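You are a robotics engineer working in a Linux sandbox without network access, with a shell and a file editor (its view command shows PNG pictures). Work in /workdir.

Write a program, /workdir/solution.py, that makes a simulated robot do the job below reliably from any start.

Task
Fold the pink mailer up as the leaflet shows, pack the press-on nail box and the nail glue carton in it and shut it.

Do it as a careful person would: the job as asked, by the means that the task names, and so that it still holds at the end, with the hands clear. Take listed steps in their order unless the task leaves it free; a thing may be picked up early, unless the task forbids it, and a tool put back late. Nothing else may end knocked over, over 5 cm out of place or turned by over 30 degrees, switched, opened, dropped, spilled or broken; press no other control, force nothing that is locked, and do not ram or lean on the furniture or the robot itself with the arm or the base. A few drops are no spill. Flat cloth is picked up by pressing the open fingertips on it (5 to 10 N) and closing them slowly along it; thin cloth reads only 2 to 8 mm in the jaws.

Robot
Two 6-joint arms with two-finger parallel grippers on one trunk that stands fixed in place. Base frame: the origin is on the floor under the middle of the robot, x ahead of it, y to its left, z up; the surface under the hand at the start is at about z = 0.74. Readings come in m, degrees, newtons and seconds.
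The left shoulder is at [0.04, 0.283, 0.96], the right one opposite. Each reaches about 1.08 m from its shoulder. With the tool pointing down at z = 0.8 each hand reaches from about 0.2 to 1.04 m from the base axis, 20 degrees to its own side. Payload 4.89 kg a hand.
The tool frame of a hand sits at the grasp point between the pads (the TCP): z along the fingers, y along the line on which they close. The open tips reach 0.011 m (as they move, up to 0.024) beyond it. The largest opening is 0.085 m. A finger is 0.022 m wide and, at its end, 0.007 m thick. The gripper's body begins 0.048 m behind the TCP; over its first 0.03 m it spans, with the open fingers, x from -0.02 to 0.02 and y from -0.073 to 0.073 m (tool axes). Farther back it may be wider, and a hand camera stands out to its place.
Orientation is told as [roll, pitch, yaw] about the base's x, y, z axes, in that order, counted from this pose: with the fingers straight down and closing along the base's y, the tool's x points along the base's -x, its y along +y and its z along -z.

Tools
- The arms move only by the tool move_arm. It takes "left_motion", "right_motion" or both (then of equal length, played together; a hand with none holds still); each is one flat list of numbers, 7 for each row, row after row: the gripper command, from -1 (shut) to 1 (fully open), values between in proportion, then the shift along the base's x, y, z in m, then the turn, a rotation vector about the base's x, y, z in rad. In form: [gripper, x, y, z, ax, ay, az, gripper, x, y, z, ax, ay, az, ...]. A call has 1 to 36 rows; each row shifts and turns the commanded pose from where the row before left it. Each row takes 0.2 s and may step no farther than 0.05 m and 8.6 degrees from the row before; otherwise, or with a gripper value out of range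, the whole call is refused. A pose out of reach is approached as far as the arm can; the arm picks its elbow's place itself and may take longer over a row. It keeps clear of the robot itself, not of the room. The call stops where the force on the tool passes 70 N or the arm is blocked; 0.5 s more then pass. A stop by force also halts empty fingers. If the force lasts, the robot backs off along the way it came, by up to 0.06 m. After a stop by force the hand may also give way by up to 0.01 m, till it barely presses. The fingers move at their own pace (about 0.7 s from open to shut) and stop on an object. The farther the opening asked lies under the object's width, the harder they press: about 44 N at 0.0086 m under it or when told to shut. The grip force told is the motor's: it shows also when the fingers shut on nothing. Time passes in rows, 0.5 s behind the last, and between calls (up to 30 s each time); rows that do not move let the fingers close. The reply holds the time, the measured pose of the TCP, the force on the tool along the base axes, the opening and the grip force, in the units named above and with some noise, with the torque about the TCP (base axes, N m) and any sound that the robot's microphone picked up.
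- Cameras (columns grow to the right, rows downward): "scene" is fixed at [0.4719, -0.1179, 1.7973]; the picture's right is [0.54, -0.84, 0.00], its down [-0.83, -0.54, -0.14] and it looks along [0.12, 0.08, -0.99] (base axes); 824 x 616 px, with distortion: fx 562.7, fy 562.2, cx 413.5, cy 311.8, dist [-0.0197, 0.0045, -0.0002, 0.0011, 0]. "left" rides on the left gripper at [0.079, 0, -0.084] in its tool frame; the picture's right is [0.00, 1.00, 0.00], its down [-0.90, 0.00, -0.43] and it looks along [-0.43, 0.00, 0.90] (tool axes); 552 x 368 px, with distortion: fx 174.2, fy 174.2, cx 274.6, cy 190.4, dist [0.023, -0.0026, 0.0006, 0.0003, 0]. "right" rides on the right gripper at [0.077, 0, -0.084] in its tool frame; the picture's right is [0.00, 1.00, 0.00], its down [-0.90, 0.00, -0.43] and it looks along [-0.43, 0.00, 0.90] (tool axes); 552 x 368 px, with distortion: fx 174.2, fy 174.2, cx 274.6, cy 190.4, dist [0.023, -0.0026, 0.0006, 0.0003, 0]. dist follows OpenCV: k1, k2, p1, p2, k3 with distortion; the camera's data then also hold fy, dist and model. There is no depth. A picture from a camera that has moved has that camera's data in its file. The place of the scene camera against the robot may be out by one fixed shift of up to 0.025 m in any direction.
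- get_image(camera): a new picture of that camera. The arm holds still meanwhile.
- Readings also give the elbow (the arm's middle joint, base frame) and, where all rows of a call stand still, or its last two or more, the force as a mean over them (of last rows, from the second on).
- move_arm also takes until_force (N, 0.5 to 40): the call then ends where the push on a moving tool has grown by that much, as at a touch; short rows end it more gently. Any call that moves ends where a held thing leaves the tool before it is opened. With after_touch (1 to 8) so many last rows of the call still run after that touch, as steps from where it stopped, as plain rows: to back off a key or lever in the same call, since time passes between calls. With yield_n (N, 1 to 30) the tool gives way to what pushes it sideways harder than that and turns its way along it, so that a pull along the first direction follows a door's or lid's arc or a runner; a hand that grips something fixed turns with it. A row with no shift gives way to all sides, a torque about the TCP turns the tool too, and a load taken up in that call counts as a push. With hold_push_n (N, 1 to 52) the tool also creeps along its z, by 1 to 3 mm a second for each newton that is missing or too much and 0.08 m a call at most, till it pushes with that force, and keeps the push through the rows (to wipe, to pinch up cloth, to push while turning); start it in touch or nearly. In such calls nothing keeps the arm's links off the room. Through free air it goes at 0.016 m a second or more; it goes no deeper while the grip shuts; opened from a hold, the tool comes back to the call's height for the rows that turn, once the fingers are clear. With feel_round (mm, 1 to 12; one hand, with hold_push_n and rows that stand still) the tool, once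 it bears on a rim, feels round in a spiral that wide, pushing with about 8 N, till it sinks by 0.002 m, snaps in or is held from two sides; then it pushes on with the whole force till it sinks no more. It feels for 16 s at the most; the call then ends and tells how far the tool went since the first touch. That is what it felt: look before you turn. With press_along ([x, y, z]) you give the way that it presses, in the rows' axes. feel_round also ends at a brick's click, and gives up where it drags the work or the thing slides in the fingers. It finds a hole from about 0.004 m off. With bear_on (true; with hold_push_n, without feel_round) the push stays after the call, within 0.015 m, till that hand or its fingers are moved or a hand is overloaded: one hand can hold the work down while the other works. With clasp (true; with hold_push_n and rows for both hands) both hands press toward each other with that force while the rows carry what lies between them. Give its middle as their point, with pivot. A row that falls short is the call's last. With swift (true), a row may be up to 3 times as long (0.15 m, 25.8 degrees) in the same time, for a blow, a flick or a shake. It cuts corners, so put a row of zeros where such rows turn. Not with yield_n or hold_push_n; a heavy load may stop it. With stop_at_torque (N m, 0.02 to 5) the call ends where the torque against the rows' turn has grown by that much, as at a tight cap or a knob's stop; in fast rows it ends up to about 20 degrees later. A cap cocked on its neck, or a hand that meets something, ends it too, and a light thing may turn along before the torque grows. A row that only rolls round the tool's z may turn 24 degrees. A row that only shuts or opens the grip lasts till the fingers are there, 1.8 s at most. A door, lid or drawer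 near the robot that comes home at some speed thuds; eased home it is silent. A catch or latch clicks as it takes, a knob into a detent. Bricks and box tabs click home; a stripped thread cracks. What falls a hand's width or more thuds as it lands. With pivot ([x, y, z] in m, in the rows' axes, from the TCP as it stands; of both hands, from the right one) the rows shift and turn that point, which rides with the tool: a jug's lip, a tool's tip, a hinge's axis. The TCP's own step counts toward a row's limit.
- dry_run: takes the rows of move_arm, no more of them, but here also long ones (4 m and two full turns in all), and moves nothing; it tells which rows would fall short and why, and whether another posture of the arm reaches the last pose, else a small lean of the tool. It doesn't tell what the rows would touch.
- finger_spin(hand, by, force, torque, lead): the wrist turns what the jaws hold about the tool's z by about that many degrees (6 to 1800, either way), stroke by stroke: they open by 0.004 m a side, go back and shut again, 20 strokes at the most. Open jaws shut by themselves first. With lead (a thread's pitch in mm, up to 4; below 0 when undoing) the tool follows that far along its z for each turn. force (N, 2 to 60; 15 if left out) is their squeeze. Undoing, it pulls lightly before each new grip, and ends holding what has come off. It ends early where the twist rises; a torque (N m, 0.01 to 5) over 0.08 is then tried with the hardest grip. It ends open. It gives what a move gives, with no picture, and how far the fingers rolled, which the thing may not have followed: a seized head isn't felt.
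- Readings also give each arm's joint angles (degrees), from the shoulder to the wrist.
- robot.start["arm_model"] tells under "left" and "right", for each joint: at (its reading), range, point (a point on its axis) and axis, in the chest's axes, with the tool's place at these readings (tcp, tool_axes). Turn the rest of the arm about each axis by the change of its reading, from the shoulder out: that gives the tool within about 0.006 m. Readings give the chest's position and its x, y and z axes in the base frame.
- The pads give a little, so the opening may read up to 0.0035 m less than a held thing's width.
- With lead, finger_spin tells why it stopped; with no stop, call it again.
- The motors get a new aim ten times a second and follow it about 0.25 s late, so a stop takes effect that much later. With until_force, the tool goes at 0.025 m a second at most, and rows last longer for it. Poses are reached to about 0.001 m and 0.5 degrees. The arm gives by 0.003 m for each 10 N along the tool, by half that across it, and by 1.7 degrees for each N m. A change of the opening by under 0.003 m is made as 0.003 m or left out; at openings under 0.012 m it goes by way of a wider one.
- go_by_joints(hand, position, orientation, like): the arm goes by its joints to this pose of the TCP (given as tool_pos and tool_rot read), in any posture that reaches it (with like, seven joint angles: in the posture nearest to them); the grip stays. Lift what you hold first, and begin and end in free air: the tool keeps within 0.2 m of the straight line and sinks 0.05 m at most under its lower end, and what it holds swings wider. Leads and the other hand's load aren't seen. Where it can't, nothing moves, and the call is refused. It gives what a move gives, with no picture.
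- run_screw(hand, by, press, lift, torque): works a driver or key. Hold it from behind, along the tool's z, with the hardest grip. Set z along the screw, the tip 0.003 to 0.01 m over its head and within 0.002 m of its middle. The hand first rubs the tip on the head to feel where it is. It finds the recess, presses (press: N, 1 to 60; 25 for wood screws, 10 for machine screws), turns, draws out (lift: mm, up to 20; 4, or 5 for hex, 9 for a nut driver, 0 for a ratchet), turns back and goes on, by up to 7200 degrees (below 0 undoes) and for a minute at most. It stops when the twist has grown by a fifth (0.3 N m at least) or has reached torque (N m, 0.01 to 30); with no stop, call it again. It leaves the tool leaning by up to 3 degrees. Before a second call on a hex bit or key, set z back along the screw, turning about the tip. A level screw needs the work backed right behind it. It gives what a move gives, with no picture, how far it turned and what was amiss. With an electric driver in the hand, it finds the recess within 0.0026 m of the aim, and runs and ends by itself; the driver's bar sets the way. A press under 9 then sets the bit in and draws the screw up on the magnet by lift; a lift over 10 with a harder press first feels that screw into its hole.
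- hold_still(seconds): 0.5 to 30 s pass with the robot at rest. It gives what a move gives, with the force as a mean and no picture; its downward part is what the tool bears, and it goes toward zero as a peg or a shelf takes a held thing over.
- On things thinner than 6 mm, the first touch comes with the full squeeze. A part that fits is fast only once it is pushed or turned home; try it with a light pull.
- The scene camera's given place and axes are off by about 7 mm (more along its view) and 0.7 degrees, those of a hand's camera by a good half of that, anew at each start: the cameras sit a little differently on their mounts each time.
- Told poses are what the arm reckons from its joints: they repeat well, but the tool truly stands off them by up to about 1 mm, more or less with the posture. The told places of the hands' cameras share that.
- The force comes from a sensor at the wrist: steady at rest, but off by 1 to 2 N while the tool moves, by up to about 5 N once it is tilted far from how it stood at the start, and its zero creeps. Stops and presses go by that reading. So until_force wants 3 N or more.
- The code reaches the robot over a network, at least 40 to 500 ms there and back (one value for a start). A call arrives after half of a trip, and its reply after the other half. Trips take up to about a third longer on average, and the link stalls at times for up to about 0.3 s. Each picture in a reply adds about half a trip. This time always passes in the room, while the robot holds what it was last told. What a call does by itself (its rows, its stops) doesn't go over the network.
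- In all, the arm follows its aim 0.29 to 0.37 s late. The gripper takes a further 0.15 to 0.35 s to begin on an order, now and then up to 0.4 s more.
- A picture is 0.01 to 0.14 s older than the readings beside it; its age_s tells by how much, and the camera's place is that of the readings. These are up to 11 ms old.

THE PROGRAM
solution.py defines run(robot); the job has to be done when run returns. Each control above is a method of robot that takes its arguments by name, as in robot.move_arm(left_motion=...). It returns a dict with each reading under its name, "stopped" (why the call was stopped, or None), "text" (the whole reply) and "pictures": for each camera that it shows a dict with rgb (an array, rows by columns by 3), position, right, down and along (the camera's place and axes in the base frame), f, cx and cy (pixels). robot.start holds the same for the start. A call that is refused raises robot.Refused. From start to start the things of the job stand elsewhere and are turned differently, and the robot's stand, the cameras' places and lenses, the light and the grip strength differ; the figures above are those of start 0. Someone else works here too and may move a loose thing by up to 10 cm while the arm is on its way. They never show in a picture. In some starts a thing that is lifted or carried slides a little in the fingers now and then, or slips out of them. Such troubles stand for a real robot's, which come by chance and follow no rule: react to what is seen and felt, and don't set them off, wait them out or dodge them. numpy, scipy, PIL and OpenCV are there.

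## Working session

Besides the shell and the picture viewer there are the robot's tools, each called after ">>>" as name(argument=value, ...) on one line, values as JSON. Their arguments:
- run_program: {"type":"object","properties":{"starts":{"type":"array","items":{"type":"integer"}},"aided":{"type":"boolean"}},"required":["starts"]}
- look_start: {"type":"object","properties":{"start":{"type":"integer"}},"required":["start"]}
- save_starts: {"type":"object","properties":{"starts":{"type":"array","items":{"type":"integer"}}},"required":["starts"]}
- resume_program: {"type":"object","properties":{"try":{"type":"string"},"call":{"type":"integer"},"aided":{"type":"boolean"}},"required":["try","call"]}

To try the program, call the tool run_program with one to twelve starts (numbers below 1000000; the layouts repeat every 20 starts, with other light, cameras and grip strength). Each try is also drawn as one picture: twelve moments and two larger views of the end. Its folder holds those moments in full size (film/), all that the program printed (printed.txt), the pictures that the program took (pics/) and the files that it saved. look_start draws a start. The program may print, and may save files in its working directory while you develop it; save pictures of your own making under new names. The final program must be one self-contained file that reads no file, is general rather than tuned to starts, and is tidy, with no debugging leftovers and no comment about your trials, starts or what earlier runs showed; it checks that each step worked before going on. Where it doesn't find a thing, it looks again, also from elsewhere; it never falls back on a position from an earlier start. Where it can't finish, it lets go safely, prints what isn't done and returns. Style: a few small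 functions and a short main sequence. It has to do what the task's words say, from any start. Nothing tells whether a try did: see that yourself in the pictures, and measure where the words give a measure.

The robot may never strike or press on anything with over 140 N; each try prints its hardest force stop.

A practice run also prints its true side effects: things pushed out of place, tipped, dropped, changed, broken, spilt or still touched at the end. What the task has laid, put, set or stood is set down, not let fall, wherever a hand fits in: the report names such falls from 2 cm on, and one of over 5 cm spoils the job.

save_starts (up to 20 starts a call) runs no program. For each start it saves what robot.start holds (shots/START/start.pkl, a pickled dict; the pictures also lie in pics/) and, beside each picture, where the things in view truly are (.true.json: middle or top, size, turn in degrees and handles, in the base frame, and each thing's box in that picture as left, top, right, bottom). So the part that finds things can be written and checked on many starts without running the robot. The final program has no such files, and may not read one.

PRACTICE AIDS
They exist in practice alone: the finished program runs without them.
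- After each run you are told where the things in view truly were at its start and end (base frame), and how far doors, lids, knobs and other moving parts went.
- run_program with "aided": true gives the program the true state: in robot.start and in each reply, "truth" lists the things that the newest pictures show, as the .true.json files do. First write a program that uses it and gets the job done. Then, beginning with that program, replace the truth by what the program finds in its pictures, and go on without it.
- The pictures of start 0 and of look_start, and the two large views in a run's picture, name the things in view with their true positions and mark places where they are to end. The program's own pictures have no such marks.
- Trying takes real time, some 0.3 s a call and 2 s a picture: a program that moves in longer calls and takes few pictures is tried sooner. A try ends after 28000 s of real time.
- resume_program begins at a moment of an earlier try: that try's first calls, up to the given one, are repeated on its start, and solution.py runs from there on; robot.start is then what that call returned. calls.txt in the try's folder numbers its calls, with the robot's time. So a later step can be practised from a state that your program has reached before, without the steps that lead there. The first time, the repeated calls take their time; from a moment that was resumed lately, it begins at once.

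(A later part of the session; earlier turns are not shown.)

```bash
cd /workdir; python3 - <<'E'
import json,pickle,numpy as np
from collections import defaultdict
np.set_printoptions(precision=4,suppress=True,linewidth=200)
acc=defaultdict(lambda: defaultdict(list))
for i in range(20):
    T={}
    for c in ['scene','left','right']:
        for t in json.load(open(f'shots/{i}/pics/000_{c}.true.json'))['things']: T[t['name']]=t
    m=T['pink mailer']
    # refine yaw
    a=np.array(T['pink mailer left inner wall']['handles'][0]) if 'pink mailer left inner wall' in T else None
    b=np.array(T['pink mailer right inner wall']['handles'][0]) if 'pink mailer right inner wall' in T else None
    yaw=np.radians(m['yaw']+90)
    if a is not None and b is not None:
        v=a-b; yaw=np.arctan2(-v[0],v[1])
    R=np.array([[np.cos(yaw),-np.sin(yaw),0],[np.sin(yaw),np.cos(yaw),0],[0,0,1]])
    c=np.array(m['centre']);c[2]=0.74
    for n,t in T.items():
        if n.startswith('pink'):
            for k in ['centre','pivot','top']:
                if k in t: acc[n][k].append(R.T@(np.array(t[k])-c))
            if 'handles' in t: acc[n]['h'].append(R.T@(np.array(t['handles'][0])-c))
            if 'axis' in t: acc[n]['axis'].append(R.T@np.array(t['axis']))
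            if 'shut_open' in t: acc[n]['so'].append(t['shut_open'])
            if 'now' in t: acc[n]['now'].append([t['now']])
    print(i,m['centre'],round(np.degrees(yaw),1),m['foot_top_z'],T.get('leaflet'))
for n in sorted(acc):
    print(n,{k:(np.mean(v,0)*(1000 if k not in('axis','so','now') else 1)).round(1).tolist() for k,v in acc[n].items()})
E
```

```text
0 [0.596, -0.043, 0.741] -4.7 [0.74, 0.743] None
1 [0.506, -0.013, 0.741] -32.0 [0.74, 0.743] {'name': 'leaflet', 'centre': [0.917, -0.165, 0.873], 'size': [0.42, 0.193, 0.265], 'yaw': -100.0, 'tilt': 0, 'foot_top_z': [0.74, 1.005], 'box': [262, 198, 509, 386]}
2 [0.451, -0.05, 0.741] -2.0 [0.74, 0.743] {'name': 'leaflet', 'centre': [0.868, -0.035, 0.873], 'size': [0.42, 0.193, 0.265], 'yaw': -97.0, 'tilt': 0, 'foot_top_z': [0.74, 1.005], 'box': [333, 180, 565, 387]}
3 [0.555, -0.053, 0.741] -1.1 [0.74, 0.743] {'name': 'leaflet', 'centre': [0.94, 0.103, 0.873], 'size': [0.42, 0.193, 0.265], 'yaw': -80.0, 'tilt': 0, 'foot_top_z': [0.74, 1.005], 'box': [347, 241, 565, 387]}
4 [0.514, -0.122, 0.741] 49.0 [0.74, 0.743] None
5 [0.499, 0.055, 0.741] 13.8 [0.74, 0.743] {'name': 'leaflet', 'centre': [0.909, -0.018, 0.873], 'size': [0.42, 0.193, 0.265], 'yaw': -103.0, 'tilt': 0, 'foot_top_z': [0.74, 1.005], 'box': [247, 213, 446, 384]}
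6 [0.426, -0.022, 0.741] 4.2 [0.74, 0.743] None
7 [0.392, -0.058, 0.741] -24.0 [0.74, 0.743] {'name': 'leaflet', 'centre': [0.824, -0.068, 0.873], 'size': [0.42, 0.193, 0.265], 'yaw': -76.0, 'tilt': 0, 'foot_top_z': [0.74, 1.005], 'box': [274, 171, 565, 387]}
8 [0.513, 0.084, 0.741] -13.2 [0.74, 0.743] None
9 [0.503, -0.05, 0.741] -0.3 [0.74, 0.743] None
10 [0.534, -0.061, 0.741] -22.3 [0.74, 0.743] None
11 [0.421, 0.066, 0.741] -46.0 [0.74, 0.743] {'name': 'leaflet', 'centre': [0.813, 0.123, 0.873], 'size': [0.42, 0.193, 0.265], 'yaw': -97.0, 'tilt': 0, 'foot_top_z': [0.74, 1.005], 'box': [342, 145, 565, 376]}
12 [0.54, 0.089, 0.741] 15.4 [0.74, 0.743] None
13 [0.558, -0.01, 0.741] 17.1 [0.74, 0.743] None
14 [0.563, 0.069, 0.741] -19.0 [0.74, 0.743] None
15 [0.538, -0.01, 0.741] 9.3 [0.74, 0.743] None
16 [0.445, 0.019, 0.741] -6.0 [0.74, 0.743] None
17 [0.61, 0.026, 0.741] -21.0 [0.74, 0.743] None
18 [0.454, -0.039, 0.741] 32.0 [0.74, 0.743] {'name': 'leaflet', 'centre': [0.846, -0.197, 0.873], 'size': [0.42, 0.193, 0.265], 'yaw': -99.0, 'tilt': 0, 'foot_top_z': [0.74, 1.005], 'box': [224, 204, 443, 384]}
19 [0.512, -0.145, 0.741] -12.0 [0.74, 0.743] None
pink mailer {'centre': [0.0, 0.0, 1.0]}
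pink mailer back wall {'centre': [83.6, 0.0, 1.0], 'pivot': [53.9, 0.0, 1.0], 'axis': [0.0, -1.0, 0.0], 'so': [90.0, 0.0], 'now': [0.0]}
pink mailer front wall {'centre': [-83.2, -0.3, 1.0], 'pivot': [-54.1, -0.3, 1.0], 'axis': [-0.0, 1.0, 0.0], 'so': [90.0, 0.0], 'now': [0.0]}
pink mailer inside {'top': [4.0, 0.0, 3.0]}
pink mailer left back ear {'centre': [82.1, 113.8, 1.0], 'pivot': [84.2, 90.0, 1.0], 'h': [78.0, 131.9, 1.0], 'axis': [1.0, 0.0, 0.0], 'so': [90.0, 0.0], 'now': [0.0]}
pink mailer left front ear {'centre': [-82.3, 113.5, 1.0], 'pivot': [-84.4, 89.7, 1.0], 'h': [-78.6, 131.8, 1.0], 'axis': [1.0, 0.0, 0.0], 'so': [90.0, 0.0], 'now': [0.0]}
pink mailer left inner wall {'centre': [-0.2, 188.1, 1.0], 'pivot': [-0.1, 159.1, 1.0], 'h': [-0.2, 209.5, 1.0], 'axis': [1.0, 0.0, 0.0], 'so': [90.0, 0.0], 'now': [0.0]}
pink mailer left lid wing {'centre': [166.0, 103.8, 1.0], 'pivot': [163.9, 82.0, 1.0], 'h': [176.7, 124.1, 1.0], 'axis': [1.0, 0.0, 0.0], 'so': [90.0, 0.0], 'now': [0.0]}
pink mailer left outer wall {'centre': [-0.2, 123.1, 1.0], 'pivot': [-0.2, 93.3, 1.0], 'axis': [1.0, 0.0, 0.0], 'so': [90.0, 0.0], 'now': [0.0]}
pink mailer left wall top {'centre': [-0.1, 155.8, 1.0], 'pivot': [-0.1, 152.4, 1.0], 'axis': [1.0, 0.0, 0.0], 'so': [90.0, 0.0], 'now': [0.0]}
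pink mailer lid {'centre': [165.6, 0.3, 1.0], 'pivot': [113.0, 0.2, 1.0], 'axis': [0.0, -1.0, 0.0], 'so': [90.0, 0.0], 'now': [0.0]}
pink mailer right back ear {'centre': [82.4, -113.4, 1.0], 'pivot': [84.5, -89.9, 1.0], 'h': [78.4, -131.8, 1.0], 'axis': [-1.0, -0.0, 0.0], 'so': [90.0, 0.0], 'now': [0.0]}
pink mailer right front ear {'centre': [-81.9, -113.8, 1.0], 'pivot': [-84.2, -90.0, 1.0], 'h': [-78.2, -131.9, 1.0], 'axis': [-1.0, -0.0, 0.0], 'so': [90.0, 0.0], 'now': [0.0]}
pink mailer right inner wall {'centre': [0.2, -188.2, 1.0], 'pivot': [0.1, -159.2, 1.0], 'h': [0.1, -209.5, 1.0], 'axis': [-1.0, -0.0, 0.0], 'so': [90.0, 0.0], 'now': [0.0]}
pink mailer right lid wing {'centre': [166.3, -103.4, 1.0], 'pivot': [163.8, -81.7, 1.0], 'h': [176.9, -123.8, 1.0], 'axis': [-1.0, -0.0, 0.0], 'so': [90.0, 0.0], 'now': [0.0]}
pink mailer right outer wall {'centre': [0.1, -123.1, 1.0], 'pivot': [0.1, -93.3, 1.0], 'axis': [-1.0, -0.0, 0.0], 'so': [90.0, 0.0], 'now': [0.0]}
pink mailer right wall top {'centre': [0.1, -155.8, 1.0], 'pivot': [0.2, -152.3, 1.0], 'axis': [-1.0, -0.0, 0.0], 'so': [90.0, 0.0], 'now': [0.0]}
pink mailer tuck flap {'centre': [243.5, 0.4, 1.0], 'pivot': [217.6, 0.5, 1.0], 'h': [261.8, 0.5, 1.0], 'axis': [0.0, -1.0, 0.0], 'so': [90.0, 0.0], 'now': [0.0]}
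```

```bash
mkdir -p /workdir/dev; cd /workdir/dev; cat > lib.py <<'E'
import numpy as np, cv2, time, pickle
from scipy.spatial.transform import Rotation as Rot
np.set_printoptions(precision=4, suppress=True, linewidth=200)
R0 = np.diag([-1., 1., -1.])
def rot_of(rpy): return Rot.from_euler('xyz', rpy, degrees=True).as_matrix() @ R0
def rx(a): return Rot.from_euler('x', a, degrees=True).as_matrix()
def ry(a): return Rot.from_euler('y', a, degrees=True).as_matrix()
def rz(a): return Rot.from_euler('z', a, degrees=True).as_matrix()
class Bot:
    def __init__(s, robot):
        s.r = robot; s.last = robot.start; s.T = {}
        s.g = {h: min(1., s.last[h+'_opening']/0.085*2-1) for h in ('left', 'right')}
        s.p = {}; s.R = {}
        for h in ('left', 'right'): s.sync(h)
        s.note(s.last)
    def note(s, rep):
        for t in rep.get('truth', []) or []: s.T[t['name'].replace('pink mailer ', '')] = t
    def sync(s, h):
        s.p[h] = np.array(s.last[h+'_tool_pos']); s.R[h] = rot_of(s.last[h+'_tool_rot'])
    def look(s, cam):
        rep = s.r.get_image(camera=cam); s.note(rep); return rep
    def move(s, step=0.04, turn=8., rows=1, **kw):
        way = {h: kw.pop(h) for h in ('left', 'right') if h in kw}
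        way = {h: (w if isinstance(w, list) else [w]) for h, w in way.items()}
        n = max(len(w) for w in way.values())
        out = {h: [] for h in way}
        for i in range(n):
            d = {}; k = rows
            for h, w in way.items():
                p, R, g = w[min(i, len(w)-1)]
                p = s.p[h] if p is None else np.array(p); R = s.R[h] if R is None else R; g = s.g[h] if g is None else g
                d[h] = (p-s.p[h], Rot.from_matrix(R @ s.R[h].T).as_rotvec(), g)
                k = max(k, int(np.ceil(np.linalg.norm(d[h][0])/step-1e-6)), int(np.ceil(np.degrees(np.linalg.norm(d[h][1]))/turn-1e-6)))
                s.p[h], s.R[h], s.g[h] = p, R, g
            for h in way: out[h] += [[d[h][2], *(d[h][0]/k), *(d[h][1]/k)]]*k
        m = len(next(iter(out.values())))
        for i in range(0, m, 36):
            s.last = s.r.move_arm(**{h+'_motion': [float(v) for r in out[h][i:i+36] for v in r] for h in way}, **kw)
            s.note(s.last)
            if s.last['stopped']:
                print('STOP', s.last['stopped'])
                for h in way: s.sync(h)
                break
        return s.last
    def show(s, tag=''):
        L = s.last
        print(tag, 't', L['time'], *[f"{h[0]}: err {(np.array(L[h+'_tool_pos'])-s.p[h])*1000} F {L[h+'_wrist_force']} o {L[h+'_opening']}" for h in ('left', 'right') if h+'_tool_pos' in L])
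    def angles(s, tag=''):
        print(tag, {n: t['now'] for n, t in s.T.items() if 'now' in t and abs(t['now']) > 0.5}, s.T['pink mailer']['centre'], s.T['pink mailer']['yaw'], s.T['pink mailer']['tilt'])
E
cat > e1.py <<'E'
def run(robot):
    b = Bot(robot)
    c = np.array(b.T['pink mailer']['centre']); c[2] = 0.74
    t=time.time()
    r = b.move(left=(c+[0.05, 0.0, 0.16], ry(25.5)@R0, -1), right=(c+[0.0,-0.4,0.25],R0,1))
    print(time.time()-t, r.keys(), r['text'], list(r['pictures']))
    r = b.look('left'); print(r.keys(), r['text'][:500]); pickle.dump(r, open('top1.pkl','wb'))
    for k,(dx,dy) in enumerate([(0.0,0.13),(0.19,0.06)]):
        b.move(left=(c+[dx+0.10, dy, 0.07], ry(25.5)@R0, 1)); b.show()
        r = b.look('left'); pickle.dump(r, open(f'top{k+2}.pkl','wb'))
    b.move(left=(c+[0.1, 0.0, 0.2], ry(-30)@R0, 1)); b.look('left')
    # see the other hand from the side
    b.move(left=(c+[0., 0.1, 0.2], rz(-90)@ry(-64.5)@R0, 1), right=(c+[0.0,-0.1,0.2],rz(90)@R0,1)); b.show()
    r=b.look('left'); pickle.dump(r, open('g1.pkl','wb'))
    b.move(right=(None,None,-1),rows=5); r=b.look('left'); pickle.dump(r, open('g2.pkl','wb'))
    b.move(right=(None,R0,-1),rows=5); r=b.look('left'); pickle.dump(r, open('g3.pkl','wb'))
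    print(r['text'])
E
cat lib.py e1.py > ../solution.py
```

```text
(no output)
```

>>> run_program(starts=[9], aided=true)

```text
start 9: the program ran to its end; ended at 22 s after 14 calls; force stops 0; side effects: none; picture: runs/002_start9/film.png
truly, at the start (base frame, m): pink mailer middle [0.503, -0.05, 0.741], turned -90.0 degrees; press-on nail box middle [0.596, 0.234, 0.748], turned 58.0 degrees; pink mailer inside top [0.507, -0.051, 0.743], turned -90.0 degrees; nail glue carton middle [0.575, -0.335, 0.748], turned -110.0 degrees; pink mailer right inner wall middle [0.502, -0.239, 0.741], turned to 0.0 degrees (shut 90.0, open 0.0); pink mailer right back ear middle [0.584, -0.165, 0.741], turned to 0.0 degrees (shut 90.0, open 0.0); pink mailer right wall top middle [0.502, -0.206, 0.741], turned to 0.0 degrees (shut 90.0, open 0.0); pink mailer right lid wing middle [0.668, -0.155, 0.741], turned to 0.0 degrees (shut 90.0, open 0.0); pink mailer left inner wall middle [0.504, 0.138, 0.741], turned to 0.0 degrees (shut 90.0, open 0.0); pink mailer left wall top middle [0.504, 0.105, 0.741], turned to 0.0 degrees (shut 90.0, open 0.0); pink mailer right outer wall middle [0.502, -0.173, 0.741], turned to -0.0 degrees (shut 90.0, open 0.0); pink mailer left outer wall middle [0.503, 0.073, 0.741], turned to -0.0 degrees (shut 90.0, open 0.0); pink mailer left back ear middle [0.585, 0.063, 0.741], turned to 0.0 degrees (shut 90.0, open 0.0); pink mailer left front ear middle [0.421, 0.064, 0.741], turned to -0.0 degrees (shut 90.0, open 0.0); pink mailer right front ear middle [0.42, -0.164, 0.741], turned to -0.0 degrees (shut 90.0, open 0.0); pink mailer left lid wing middle [0.669, 0.052, 0.741], turned to 0.0 degrees (shut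 90.0, open 0.0)
truly, at the end (base frame, m): pink mailer middle [0.503, -0.05, 0.741], turned -90.0 degrees; press-on nail box middle [0.596, 0.234, 0.748], turned 58.0 degrees; pink mailer inside top [0.507, -0.051, 0.743], turned -90.0 degrees; nail glue carton middle [0.575, -0.335, 0.748], turned -110.0 degrees; pink mailer right outer wall middle [0.502, -0.173, 0.741], turned to -0.0 degrees (shut 90.0, open 0.0); pink mailer left outer wall middle [0.503, 0.073, 0.741], turned to -0.0 degrees (shut 90.0, open 0.0); pink mailer right wall top middle [0.502, -0.206, 0.741], turned to 0.0 degrees (shut 90.0, open 0.0); pink mailer left wall top middle [0.504, 0.105, 0.741], turned to 0.0 degrees (shut 90.0, open 0.0); pink mailer left front ear middle [0.421, 0.064, 0.741], turned to -0.0 degrees (shut 90.0, open 0.0); pink mailer right back ear middle [0.584, -0.165, 0.741], turned to 0.0 degrees (shut 90.0, open 0.0); pink mailer right front ear middle [0.42, -0.164, 0.741], turned to -0.0 degrees (shut 90.0, open 0.0); pink mailer left inner wall middle [0.504, 0.138, 0.741], turned to 0.0 degrees (shut 90.0, open 0.0); pink mailer right inner wall middle [0.502, -0.239, 0.741], turned to 0.0 degrees (shut 90.0, open 0.0); pink mailer left back ear middle [0.585, 0.063, 0.741], turned to 0.0 degrees (shut 90.0, open 0.0); pink mailer front wall middle [0.42, -0.05, 0.741], turned to 0.0 degrees (shut 90.0, open 0.0); pink mailer back wall middle [0.586, -0.051, 0.741], turned to -0.0 degrees (shut 90.0, open 0.0)
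truly, parts that move: pink mailer right inner wall turns from 90 (shut) to 0 (open) degrees: 0 at the start, 0 to 0 on the way, 0 at the end; pink mailer right back ear turns from 90 (shut) to 0 (open) degrees: 0 at the start, 0 to 0 on the way, 0 at the end; pink mailer right wall top turns from 90 (shut) to 0 (open) degrees: 0 at the start, 0 to 0 on the way, 0 at the end; pink mailer right lid wing turns from 90 (shut) to 0 (open) degrees: 0 at the start, 0 to 0 on the way, 0 at the end; pink mailer left inner wall turns from 90 (shut) to 0 (open) degrees: 0 at the start, 0 to 0 on the way, 0 at the end; pink mailer left wall top turns from 90 (shut) to 0 (open) degrees: 0 at the start, 0 to 0 on the way, 0 at the end; pink mailer right outer wall turns from 90 (shut) to 0 (open) degrees: -0 at the start, -0 to -0 on the way, -0 at the end; pink mailer left outer wall turns from 90 (shut) to 0 (open) degrees: -0 at the start, -0 to -0 on the way, -0 at the end
6.70128870010376 dict_keys(['stopped', 'text', 'time', 'left_tool_pos', 'left_tool_rot', 'left_wrist_force', 'left_torque', 'left_opening', 'left_grasp_force', 'left_joint angles', 'left_elbow', 'right_tool_pos', 'right_tool_rot', 'right_wrist_force', 'right_torque', 'right_opening', 'right_grasp_force', 'right_joint angles', 'right_elbow', "left joints allow a turn about the tool's z of", "right joints allow a turn about the tool's z of", 'chest position', 'chest axes', 'truth', 'pictures']) time: 2.5
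left_tool_pos: [0.5527, -0.0502, 0.9]
left_tool_rot: [0.3, 25.7, -0.1]
left_wrist_force: [1.0, 0.8, -0.3]
left_torque: [-0.12, 0.15, 0.01]
left_opening: 0.0
left_grasp_force: 16.3
left_joint angles: [28.1, 41.9, 0.0, 65.7, 84.5, 78.5, 25.6]
left_elbow: [0.3071, 0.2798, 1.2759]
right_tool_pos: [0.5024, -0.4501, 0.9896]
right_tool_rot: [0.1, -0.1, 0.0]
right_wrist_force: [0.1, 0.1, 0.1]
right_torque: [-0.02, 0.03, -0.01]
right_opening: 0.0851
right_grasp_force: 0.1
right_joint angles: [-21.5, -5.3, 0.0, 118.0, 112.8, 89.9, -21.5]
right_elbow: [0.0262, -0.3991, 1.383]
left joints allow a turn about the tool's z of: [200.0, -150.0]
right joints allow a turn about the tool's z of: [190.0, -150.0]
chest position: [-0.0, -0.0001, 0.96]
chest axes: [[1.0, -0.0002, 0.0], [0.0002, 1.0, 0.0001], [0.0, -0.0001, 1.0]] []
dict_keys(['stopped', 'text', 'taken', 'truth', 'pictures']) taken
 t 4.9 l: err [ 0.  -0.4 -0.2] F [0.1, 1.1, -1.1] o 0.0851 r: err [-0.3  0.2 -0.2] F [0.1, 0.4, 0.1] o 0.0851
 t 7.5 l: err [-20.5   7.4  -0.2] F [-0.2, 1.0, 0.0] o 0.0851 r: err [-0.4  0.1 -0.2] F [0.1, 0.2, 0.1] o 0.0851
 t 14.6 l: err [-19.6   6.5   0.4] F [1.5, -0.8, 4.3] o 0.0851 r: err [-1.1  0.  -0.4] F [0.0, -0.3, 0.3] o 0.0851
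taken
```

```bash
cd /workdir; ls -R runs | head -50; cat runs/002_start9/calls.txt | cut -c1-300; cd runs/002_start9; python3 -c "
from PIL import Image
import glob
fs=sorted(glob.glob('pics/*left.png'))[1:]
print(fs)
W=Image.new('RGB',(552*3,368*3))
for i,f in enumerate(fs): W.paste(Image.open(f),((i%3)*552,(i//3)*368))
W.save('/workdir/view/a.png')"
```

```text
runs:
002_start9

runs/002_start9:
calls.txt
film
film.png
g1.pkl
g2.pkl
g3.pkl
pics
printed.txt
solution.py
top1.pkl
top2.pkl
top3.pkl

runs/002_start9/film:
00_0s.png
01_0s.png
02_5s.png
03_5s.png
04_5s.png
05_10s.png
06_10s.png
07_18s.png
08_18s.png
09_18s.png
10_22s.png
11_22s.png

runs/002_start9/pics:
000_left.json
000_left.png
000_right.json
000_right.png
000_scene.json
000_scene.png
002_left.json
002_left.png
004_left.json
004_left.png
007_left.json
007_left.png
010_left.json
010_left.png
012_left.json
012_left.png
015_left.json
015_left.png
1 2.5 s move_arm
2 2.8 s get_image
3 4.9 s move_arm
4 5.1 s get_image
5 7.5 s move_arm
6 7.8 s get_image
7 10.5 s move_arm
8 10.7 s get_image
9 14.6 s move_arm
10 14.8 s get_image
11 18.1 s move_arm
12 18.3 s get_image
13 21.8 s move_arm
14 22.0 s get_image
['pics/002_left.png', 'pics/004_left.png', 'pics/007_left.png', 'pics/010_left.png', 'pics/012_left.png', 'pics/015_left.png', 'pics/017_left.png']
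```

View /workdir/view/a.png

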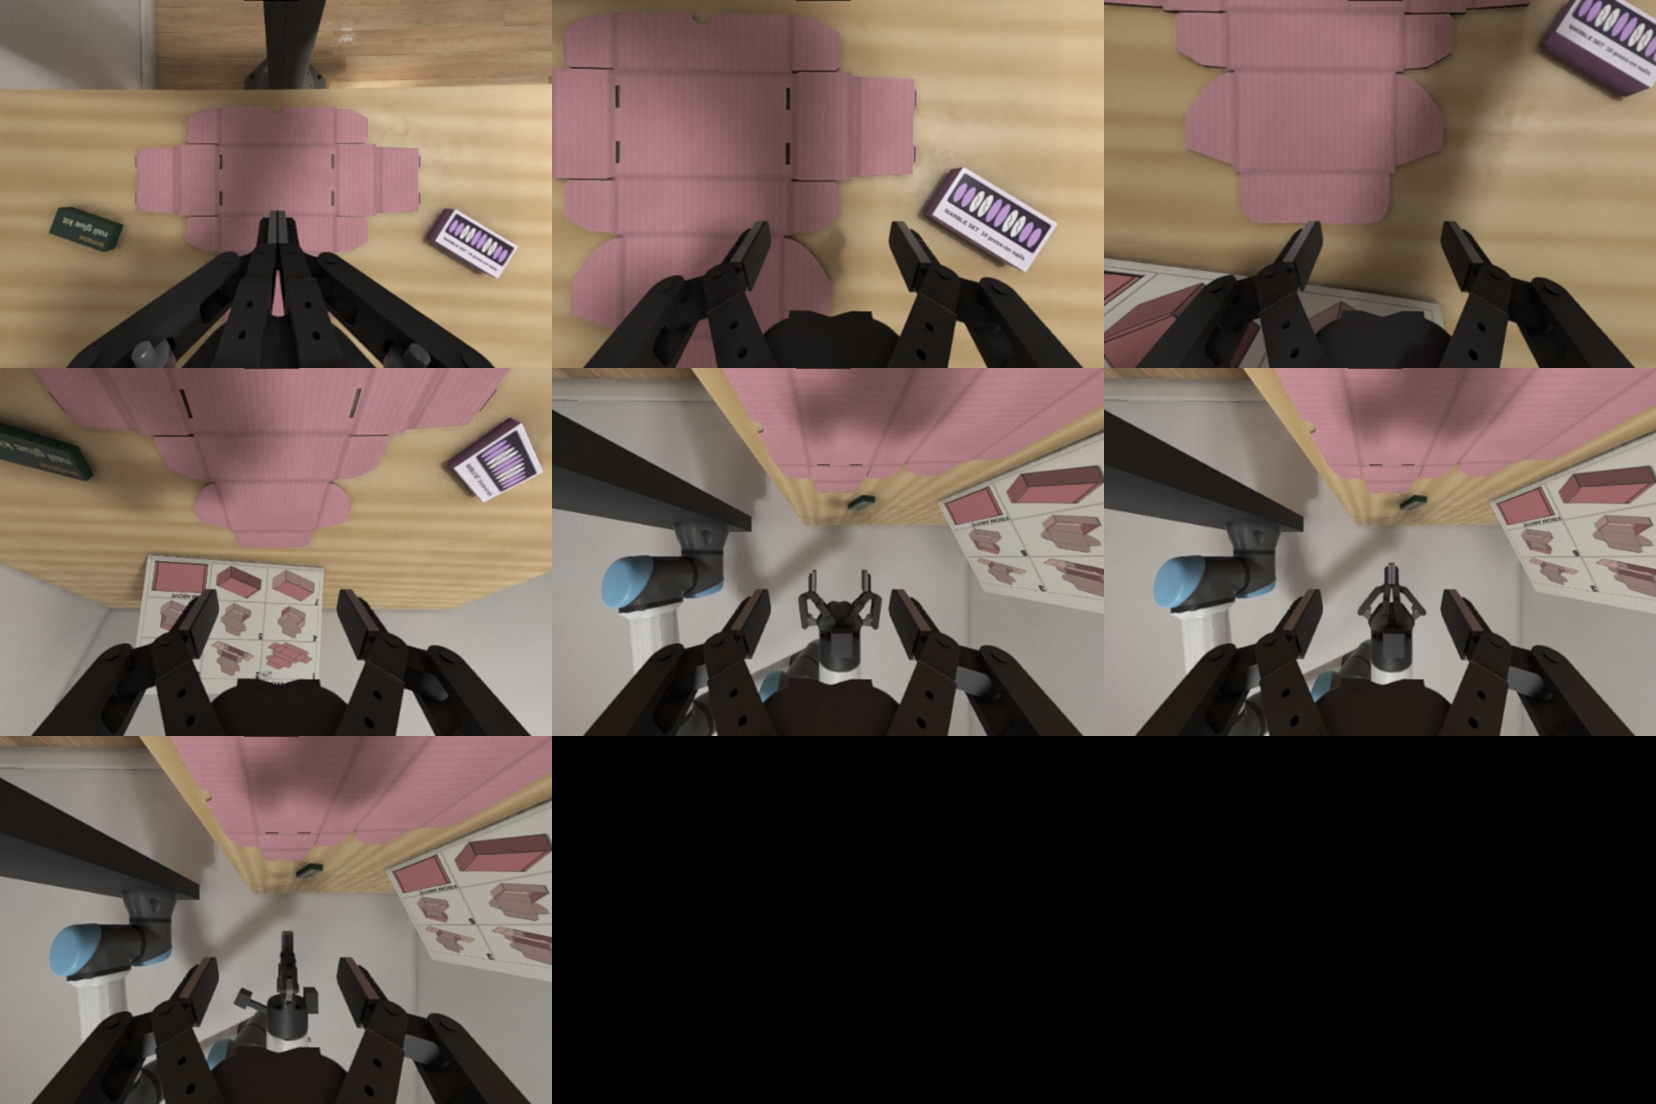

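View /workdir/runs/002_start9/film.png

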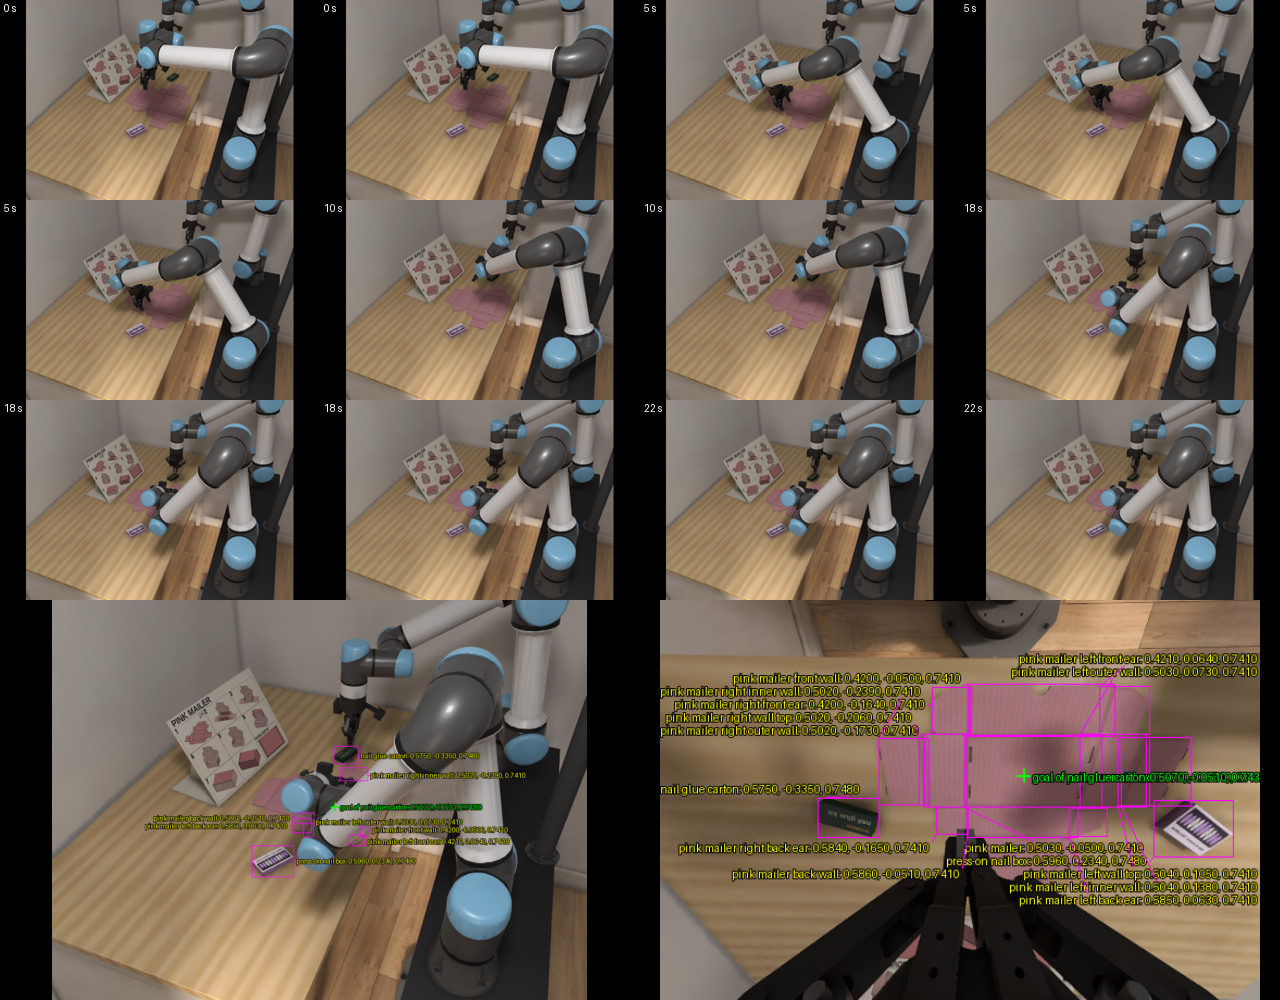

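```bash
cd /workdir/dev; cat > vis.py <<'E'
import numpy as np, cv2
def project(pic, P):
    q = (np.asarray(P, float)-pic['position']) @ np.array([pic['right'], pic['down'], pic['along']]).T
    z = np.maximum(q[..., 2], 1e-3); x, y = q[..., 0]/z, q[..., 1]/z
    k1, k2, p1, p2, k3 = pic['dist']; r2 = np.minimum(x*x+y*y, 5.)
    k = 1+r2*(k1+r2*(k2+r2*k3))
    return np.stack([pic['f']*(x*k+2*p1*x*y+p2*(r2+2*x*x))+pic['cx'], pic['fy']*(y*k+p1*(r2+2*y*y)+2*p2*x*y)+pic['cy']], -1)
def rect(pic, c, yaw, us, vs, z):
    U, V = np.meshgrid(us, vs, indexing='ij')
    P = np.stack([c[0]+U*np.cos(yaw)-V*np.sin(yaw), c[1]+U*np.sin(yaw)+V*np.cos(yaw), np.full(U.shape, z)], -1)
    m = project(pic, P).astype(np.float32)
    return cv2.remap(pic['rgb'], m[..., 0], m[..., 1], cv2.INTER_CUBIC)
E
python3 - <<'E'
import pickle,numpy as np,cv2
from vis import *
out=[]
for n,(u0,u1) in [('top2',(-130,130)),('top3',(50,290))]:
    p=pickle.load(open(f'../runs/002_start9/{n}.pkl','rb'))['pictures']['left']
    us=np.arange(u0,u1,1/3)/1000; vs=np.arange(-140,240,1/3)/1000
    im=rect(p,[0.503,-0.0505],np.radians(-0.3),us,vs,0.743)
    im=np.clip(im*1.5,0,255).astype(np.uint8)
    for u in range(u0,u1,10):
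        y=(u-u0)*3
        for v in range(-140,240,10):
            cv2.circle(im,((v+140)*3,y),2 if u%50==0 and v%50==0 else 1,(0,0,255) if u%50==0 and v%50==0 else (255,255,255),-1)
        if u%50==0: cv2.putText(im,str(u),(0,y+5),0,0.5,(0,0,0),1)
    for v in range(-100,240,50): cv2.putText(im,str(v),((v+140)*3-10,14),0,0.5,(0,0,0),1)
    out.append(im)
cv2.imwrite('../view/a.png',np.vstack(out)[...,::-1])
E
```

```text
(no output)
```

View /workdir/view/a.png

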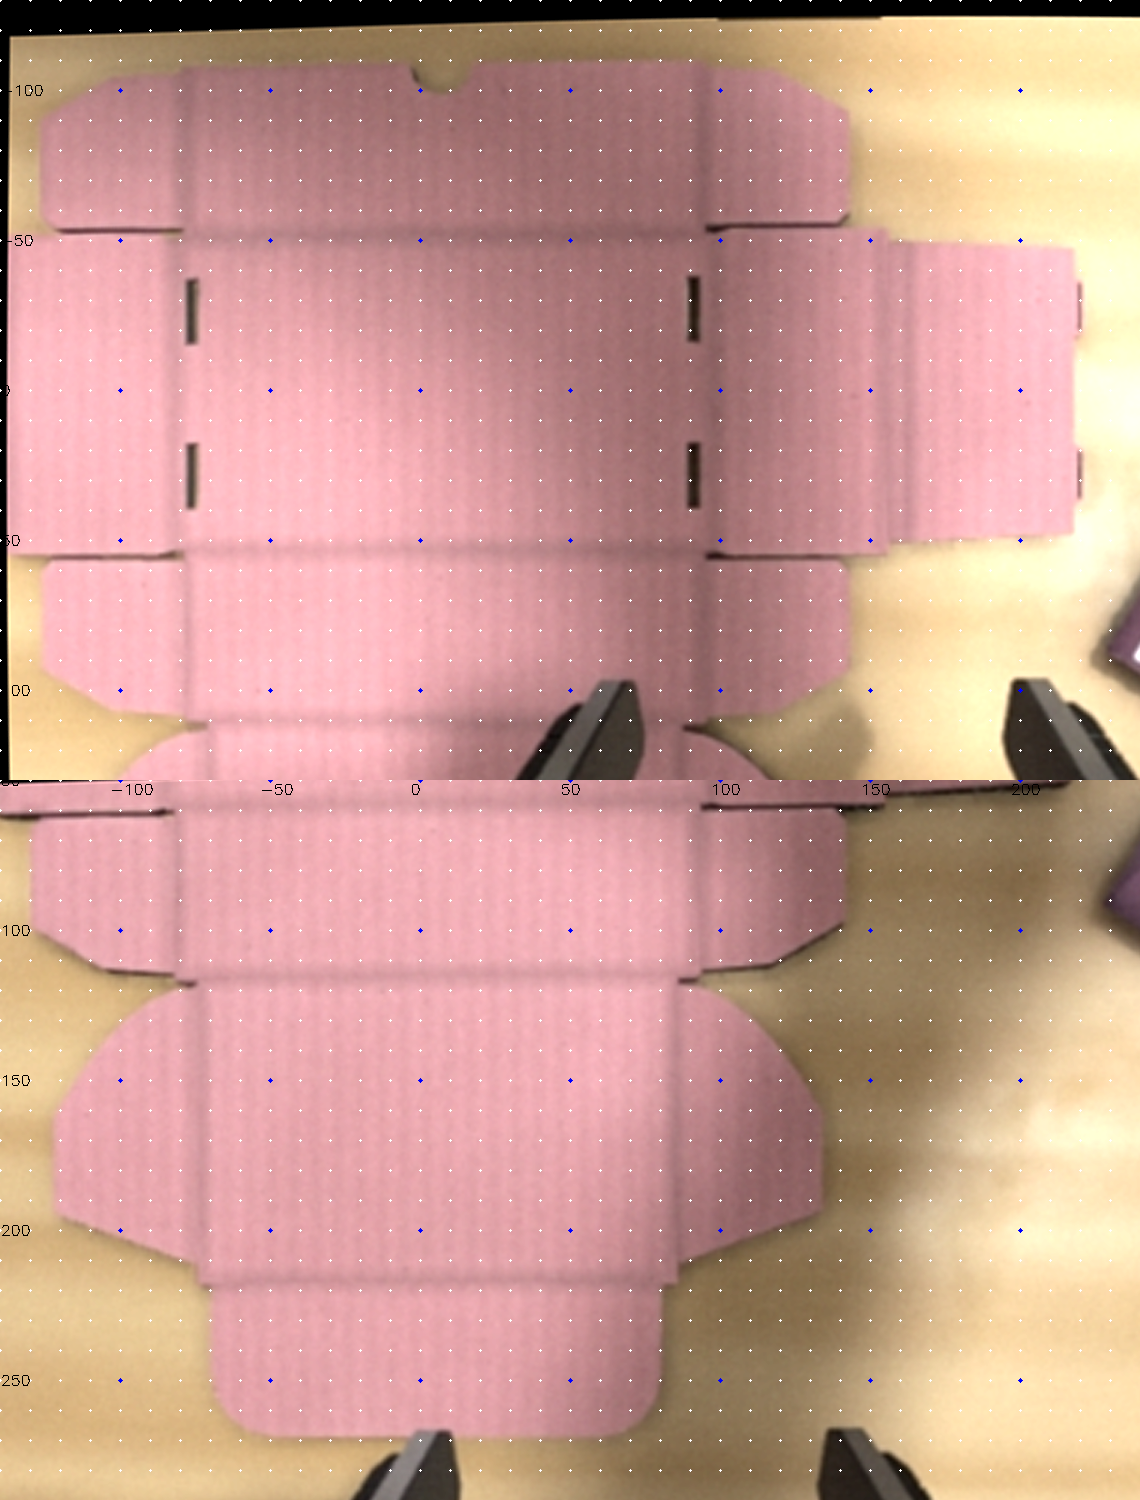

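```bash
cd /workdir/dev; cat >> lib.py <<'E'
TIP = 0.024
class Frame:
    def __init__(s, c, yaw): s.c = np.array([c[0], c[1], 0.74]); s.R = rz(yaw)
    def pt(s, p): return s.c + s.R @ (np.array(p, float)/1000)
    def loc(s, P): return s.R.T @ (np.array(P)-s.c)*1000
    def pose(s, p, R=np.eye(3), g=-1, off=(0, 0, 24)):
        Rw = s.R @ R @ R0
        return (s.pt(p) - Rw @ (np.array(off)/1000), Rw, g)
def true_frame(b):
    m = b.T['pink mailer']; yaw = m['yaw']+90
    if 'left inner wall' in b.T and 'right inner wall' in b.T and b.T['left outer wall']['now']==0 and b.T['right outer wall']['now']==0:
        v = np.array(b.T['left inner wall']['handles'][0])-b.T['right inner wall']['handles'][0]; yaw = np.degrees(np.arctan2(-v[0], v[1]))
    return Frame(m['centre'], yaw)
def tip(b, F, h, off=(0, 0, 24)):
    return F.loc(np.array(b.last[h+'_tool_pos'])+rot_of(b.last[h+'_tool_rot'])@(np.array(off)/1000)).round(1)
E
cat > e2.py <<'E'
def run(robot):
    b = Bot(robot); F = true_frame(b)
    RL = rx(-25); RR = rx(0)
    b.move(left=F.pose((0,60,60),RL), right=F.pose((-125,-60,60),RR)); b.show()
    b.move(left=F.pose((0,60,15),RL), right=F.pose((-125,-60,8),RR)); b.show()
    b.move(right=F.pose((-125,-60,-5),RR), until_force=3, step=0.001); b.show('table'); print(tip(b,F,'right')); print(b.last['text'])
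    z0 = tip(b,F,'right')[2]
    b.move(right=(None,None,None), rows=3); b.show(); print(tip(b,F,'right'))
    b.move(left=F.pose((0,60,-5),RL), until_force=8, step=0.002); b.show('floor'); print(tip(b,F,'left'))
    b.move(left=(None,None,None), rows=3); b.show(); print(tip(b,F,'left'))
    b.move(right=F.pose((-128,-60,z0+1.2),RR)); b.show(); print(tip(b,F,'right'))
    b.move(right=F.pose((-115,-60,z0+1.2),RR), until_force=3, step=0.001); b.show('edge'); print(tip(b,F,'right'))
    b.move(right=(None,None,None), rows=3); b.show(); print(tip(b,F,'right'))
    u0 = tip(b,F,'right')[0]
    r = 58.5
    for a in (4,8,12,18,25):
        t=np.radians(a)
        b.move(right=F.pose((u0+r*(1-np.cos(t)),-60,z0+1.2+r*np.sin(t)),RR), rows=2); b.move(right=(None,None,None), rows=2); b.show(a); b.look('right'); b.angles()
E
cat lib.py e2.py > ../solution.py
```

```text
(no output)
```

>>> run_program(starts=[9], aided=true)

```text
start 9: the program ran to its end; ended at 34 s after 24 calls; force stops 0; side effects: mailer is still touched; picture: runs/003_start9/film.png
truly, at the start (base frame, m): pink mailer middle [0.503, -0.05, 0.741], turned -90.0 degrees; press-on nail box middle [0.596, 0.234, 0.748], turned 58.0 degrees; pink mailer inside top [0.507, -0.051, 0.743], turned -90.0 degrees; nail glue carton middle [0.575, -0.335, 0.748], turned -110.0 degrees; pink mailer right inner wall middle [0.502, -0.239, 0.741], turned to 0.0 degrees (shut 90.0, open 0.0); pink mailer right back ear middle [0.584, -0.165, 0.741], turned to 0.0 degrees (shut 90.0, open 0.0); pink mailer right wall top middle [0.502, -0.206, 0.741], turned to 0.0 degrees (shut 90.0, open 0.0); pink mailer right lid wing middle [0.668, -0.155, 0.741], turned to 0.0 degrees (shut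 90.0, open 0.0); pink mailer left inner wall middle [0.504, 0.138, 0.741], turned to 0.0 degrees (shut 90.0, open 0.0); pink mailer left wall top middle [0.504, 0.105, 0.741], turned to 0.0 degrees (shut 90.0, open 0.0); pink mailer right outer wall middle [0.502, -0.173, 0.741], turned to -0.0 degrees (shut 90.0, open 0.0); pink mailer left outer wall middle [0.503, 0.073, 0.741], turned to -0.0 degrees (shut 90.0, open 0.0); pink mailer left back ear middle [0.585, 0.063, 0.741], turned to 0.0 degrees (shut 90.0, open 0.0); pink mailer left front ear middle [0.421, 0.064, 0.741], turned to -0.0 degrees (shut 90.0, open 0.0); pink mailer right front ear middle [0.42, -0.164, 0.741], turned to -0.0 degrees (shut 90.0, open 0.0); pink mailer left lid wing middle [0.669, 0.052, 0.741], turned to 0.0 degrees (shut 90.0, open 0.0)
truly, at the end (base frame, m): pink mailer middle [0.505, -0.05, 0.741], turned -89.0 degrees; press-on nail box middle [0.596, 0.234, 0.748], turned 58.0 degrees; pink mailer inside top [0.509, -0.05, 0.743], turned -89.0 degrees; nail glue carton middle [0.575, -0.335, 0.748], turned -110.0 degrees; pink mailer left outer wall middle [0.503, 0.073, 0.742], turned to 0.0 degrees (shut 90.0, open 0.0); pink mailer right front ear middle [0.424, -0.165, 0.742], turned to 0.0 degrees (shut 90.0, open 0.0); pink mailer front wall middle [0.422, -0.051, 0.741], turned to -0.0 degrees (shut 90.0, open 0.0); pink mailer left wall top middle [0.503, 0.106, 0.742], turned to -0.0 degrees (shut 90.0, open 0.0); pink mailer left back ear middle [0.585, 0.065, 0.742], turned to 0.0 degrees (shut 90.0, open 0.0); pink mailer left front ear middle [0.421, 0.062, 0.742], turned to 0.0 degrees (shut 90.0, open 0.0); pink mailer back wall middle [0.589, -0.049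, 0.741], turned to -0.0 degrees (shut 90.0, open 0.0); pink mailer left inner wall middle [0.502, 0.138, 0.742], turned to -0.0 degrees (shut 90.0, open 0.0); pink mailer right outer wall middle [0.507, -0.173, 0.741], turned to -0.0 degrees (shut 90.0, open 0.0); pink mailer right wall top middle [0.507, -0.206, 0.741], turned to -0.0 degrees (shut 90.0, open 0.0); pink mailer left lid wing middle [0.669, 0.056, 0.742], turned to 0.0 degrees (shut 90.0, open 0.0); pink mailer lid middle [0.67, -0.048, 0.741], turned to 0.0 degrees (shut 90.0, open 0.0)
truly, parts that move: pink mailer right inner wall turns from 90 (shut) to 0 (open) degrees: 0 at the start, 0 to 0 on the way, 0 at the end; pink mailer right back ear turns from 90 (shut) to 0 (open) degrees: 0 at the start, 0 to 0 on the way, 0 at the end; pink mailer right wall top turns from 90 (shut) to 0 (open) degrees: 0 at the start, 0 to 0 on the way, -0 at the end; pink mailer right lid wing turns from 90 (shut) to 0 (open) degrees: 0 at the start, 0 to 0 on the way, 0 at the end; pink mailer left inner wall turns from 90 (shut) to 0 (open) degrees: 0 at the start, 0 to 0 on the way, -0 at the end; pink mailer left wall top turns from 90 (shut) to 0 (open) degrees: 0 at the start, 0 to 0 on the way, -0 at the end; pink mailer right outer wall turns from 90 (shut) to 0 (open) degrees: -0 at the start, -0 to -0 on the way, -0 at the end; pink mailer left outer wall turns from 90 (shut) to 0 (open) degrees: -0 at the start, -0 to -0 on the way, 0 at the end
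18.3, 158.4, 66.5, 20.8]
left_elbow: [0.2692, 0.3399, 1.321]
right_tool_pos: [0.3773, -0.1093, 0.7638]
right_tool_rot: [0.0, 0.1, 0.0]
right_wrist_force: [-0.2, -0.1, 0.6]
right_torque: [0.02, 0.0, 0.02]
right_opening: 0.0
right_grasp_force: 16.5
right_joint angles: [26.9, 20.7, 0.0, 133.0, 153.7, 90.0, 26.9]
right_elbow: [0.1908, -0.346, 1.358]
right joints allow a turn about the tool's z of: [140.0, -200.0]
chest position: [-0.0, 0.0, 0.96]
chest axes: [[1.0, 0.0, 0.0], [0.0, 1.0, 0.0], [0.0, 0.0, 1.0]]
stopped in row 11 (right hand): the force on the tool changed by as much as was asked; the commanded pose now lies on the row's line, as far along as the tool got
 t 8.9 l: err [0.5652 0.258  0.3486] F [0.5, 0.0, 2.6] o 0.0 r: err [0. 0. 0.] F [-0.4, 0.0, 0.7] o 0.0
[-125.5  -59.9   -0.2]
STOP stopped in row 10 (left hand): the force on the tool changed by as much as was asked; the commanded pose now lies on the row's line, as far along as the tool got
floor t 11.6 l: err [0. 0. 0.] F [0.6, -0.8, 3.8] o 0.0 r: err [ 0.  -0.1  0. ] F [-0.4, -0.1, 0.6] o 0.0
[ 0.7 60.5  4. ]
 t 13.1 l: err [0. 0. 0.] F [0.9, -1.1, 3.7] o 0.0 r: err [0. 0. 0.] F [-0.5, -0.2, 0.5] o 0.0
[ 0.7 60.5  4. ]
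 t 14.3 l: err [0. 0. 0.] F [0.7, -0.9, 4.0] o 0.0 r: err [ 0.1849  0.2883 -0.3   ] F [0.2, -0.2, 0.4] o 0.0
[-127.9  -59.7    0.7]
STOP stopped in row 9 (right hand): the force on the tool changed by as much as was asked; the commanded pose now lies on the row's line, as far along as the tool got
edge t 16.9 l: err [0.1 0.3 0.2] F [1.1, -0.4, 2.2] o 0.0 r: err [0. 0. 0.] F [-0.7, -0.5, 0.4] o 0.0
[-121.7  -60.     0.9]
 t 18.5 l: err [0.2 0.3 0.3] F [0.6, -0.6, 2.0] o 0.0 r: err [-0.2  0.   0. ] F [-0.7, -0.3, 0.4] o 0.0
[-121.9  -60.     0.9]
4 t 21.2 l: err [0.2 0.3 0.3] F [0.5, -0.4, 2.2] o 0.0 r: err [-0.1575  0.2181  0.3192] F [0.2, -0.2, -0.2] o 0.0
 {} [0.505, -0.05, 0.741] -89.0 0
8 t 24.2 l: err [0.2 0.3 0.3] F [0.6, -0.5, 1.8] o 0.0 r: err [-0.5843  0.2202 -0.2416] F [-0.3, -0.1, -0.2] o 0.0
 {} [0.505, -0.05, 0.741] -89.0 0
12 t 27.3 l: err [0.2 0.3 0.3] F [0.5, -0.6, 1.9] o 0.0 r: err [-0.2933  0.5236 -0.3628] F [-0.2, -0.1, -0.6] o 0.0
 {} [0.505, -0.05, 0.741] -89.0 0
18 t 30.3 l: err [0.2 0.3 0.3] F [0.5, -0.4, 2.1] o 0.0 r: err [-0.6782 -0.1689 -0.3775] F [-0.1, -0.1, -0.5] o 0.0
 {} [0.505, -0.05, 0.741] -89.0 0
25 t 33.3 l: err [0.2 0.3 0.3] F [0.7, -0.6, 2.2] o 0.0 r: err [-0.2959 -0.1564 -0.1232] F [0.0, -0.1, -0.4] o 0.0
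 {} [0.505, -0.05, 0.741] -89.0 0
```

```bash
cd /workdir/dev; cat > e2.py <<'E'
def run(robot):
    b = Bot(robot); F = true_frame(b)
    RL = ry(20); RR = rx(0)
    o=(0,0,11)
    b.move(left=F.pose((40,10,80),RL,1,o), right=F.pose((-128,-25,60),RR)); b.show()
    b.move(left=F.pose((40,10,12),RL,1,o), right=F.pose((-128,-25,8),RR)); b.show()
    b.move(left=F.pose((40,10,-5),RL,1,o), until_force=5, step=0.002); b.show('floor'); print(tip(b,F,'left',o))
    b.move(left=(b.p['left']-[0,0,0.004],None,None), rows=3); b.show(); print(tip(b,F,'left',o))
    z0=-0.3
    b.move(right=F.pose((-128,-25,z0+1.0),RR)); b.show(); print(tip(b,F,'right'))
    for u in (-124,-123,-122,-121.5):
        b.move(right=[F.pose((u,-25,z0+1.0),RR)]*3); b.show(); print(tip(b,F,'right'))
    u0 = -121.5
    r = 58.5
    for a in (4,8,12,18,25,35,45):
        t=np.radians(a)
        b.move(right=[F.pose((u0+r*(1-np.cos(t)),-25,z0+1.0+r*np.sin(t)),RR)]*2, rows=2); b.show(a); b.look('right'); b.angles()
E
cat lib.py e2.py > ../solution.py
```

```text
(no output)
```

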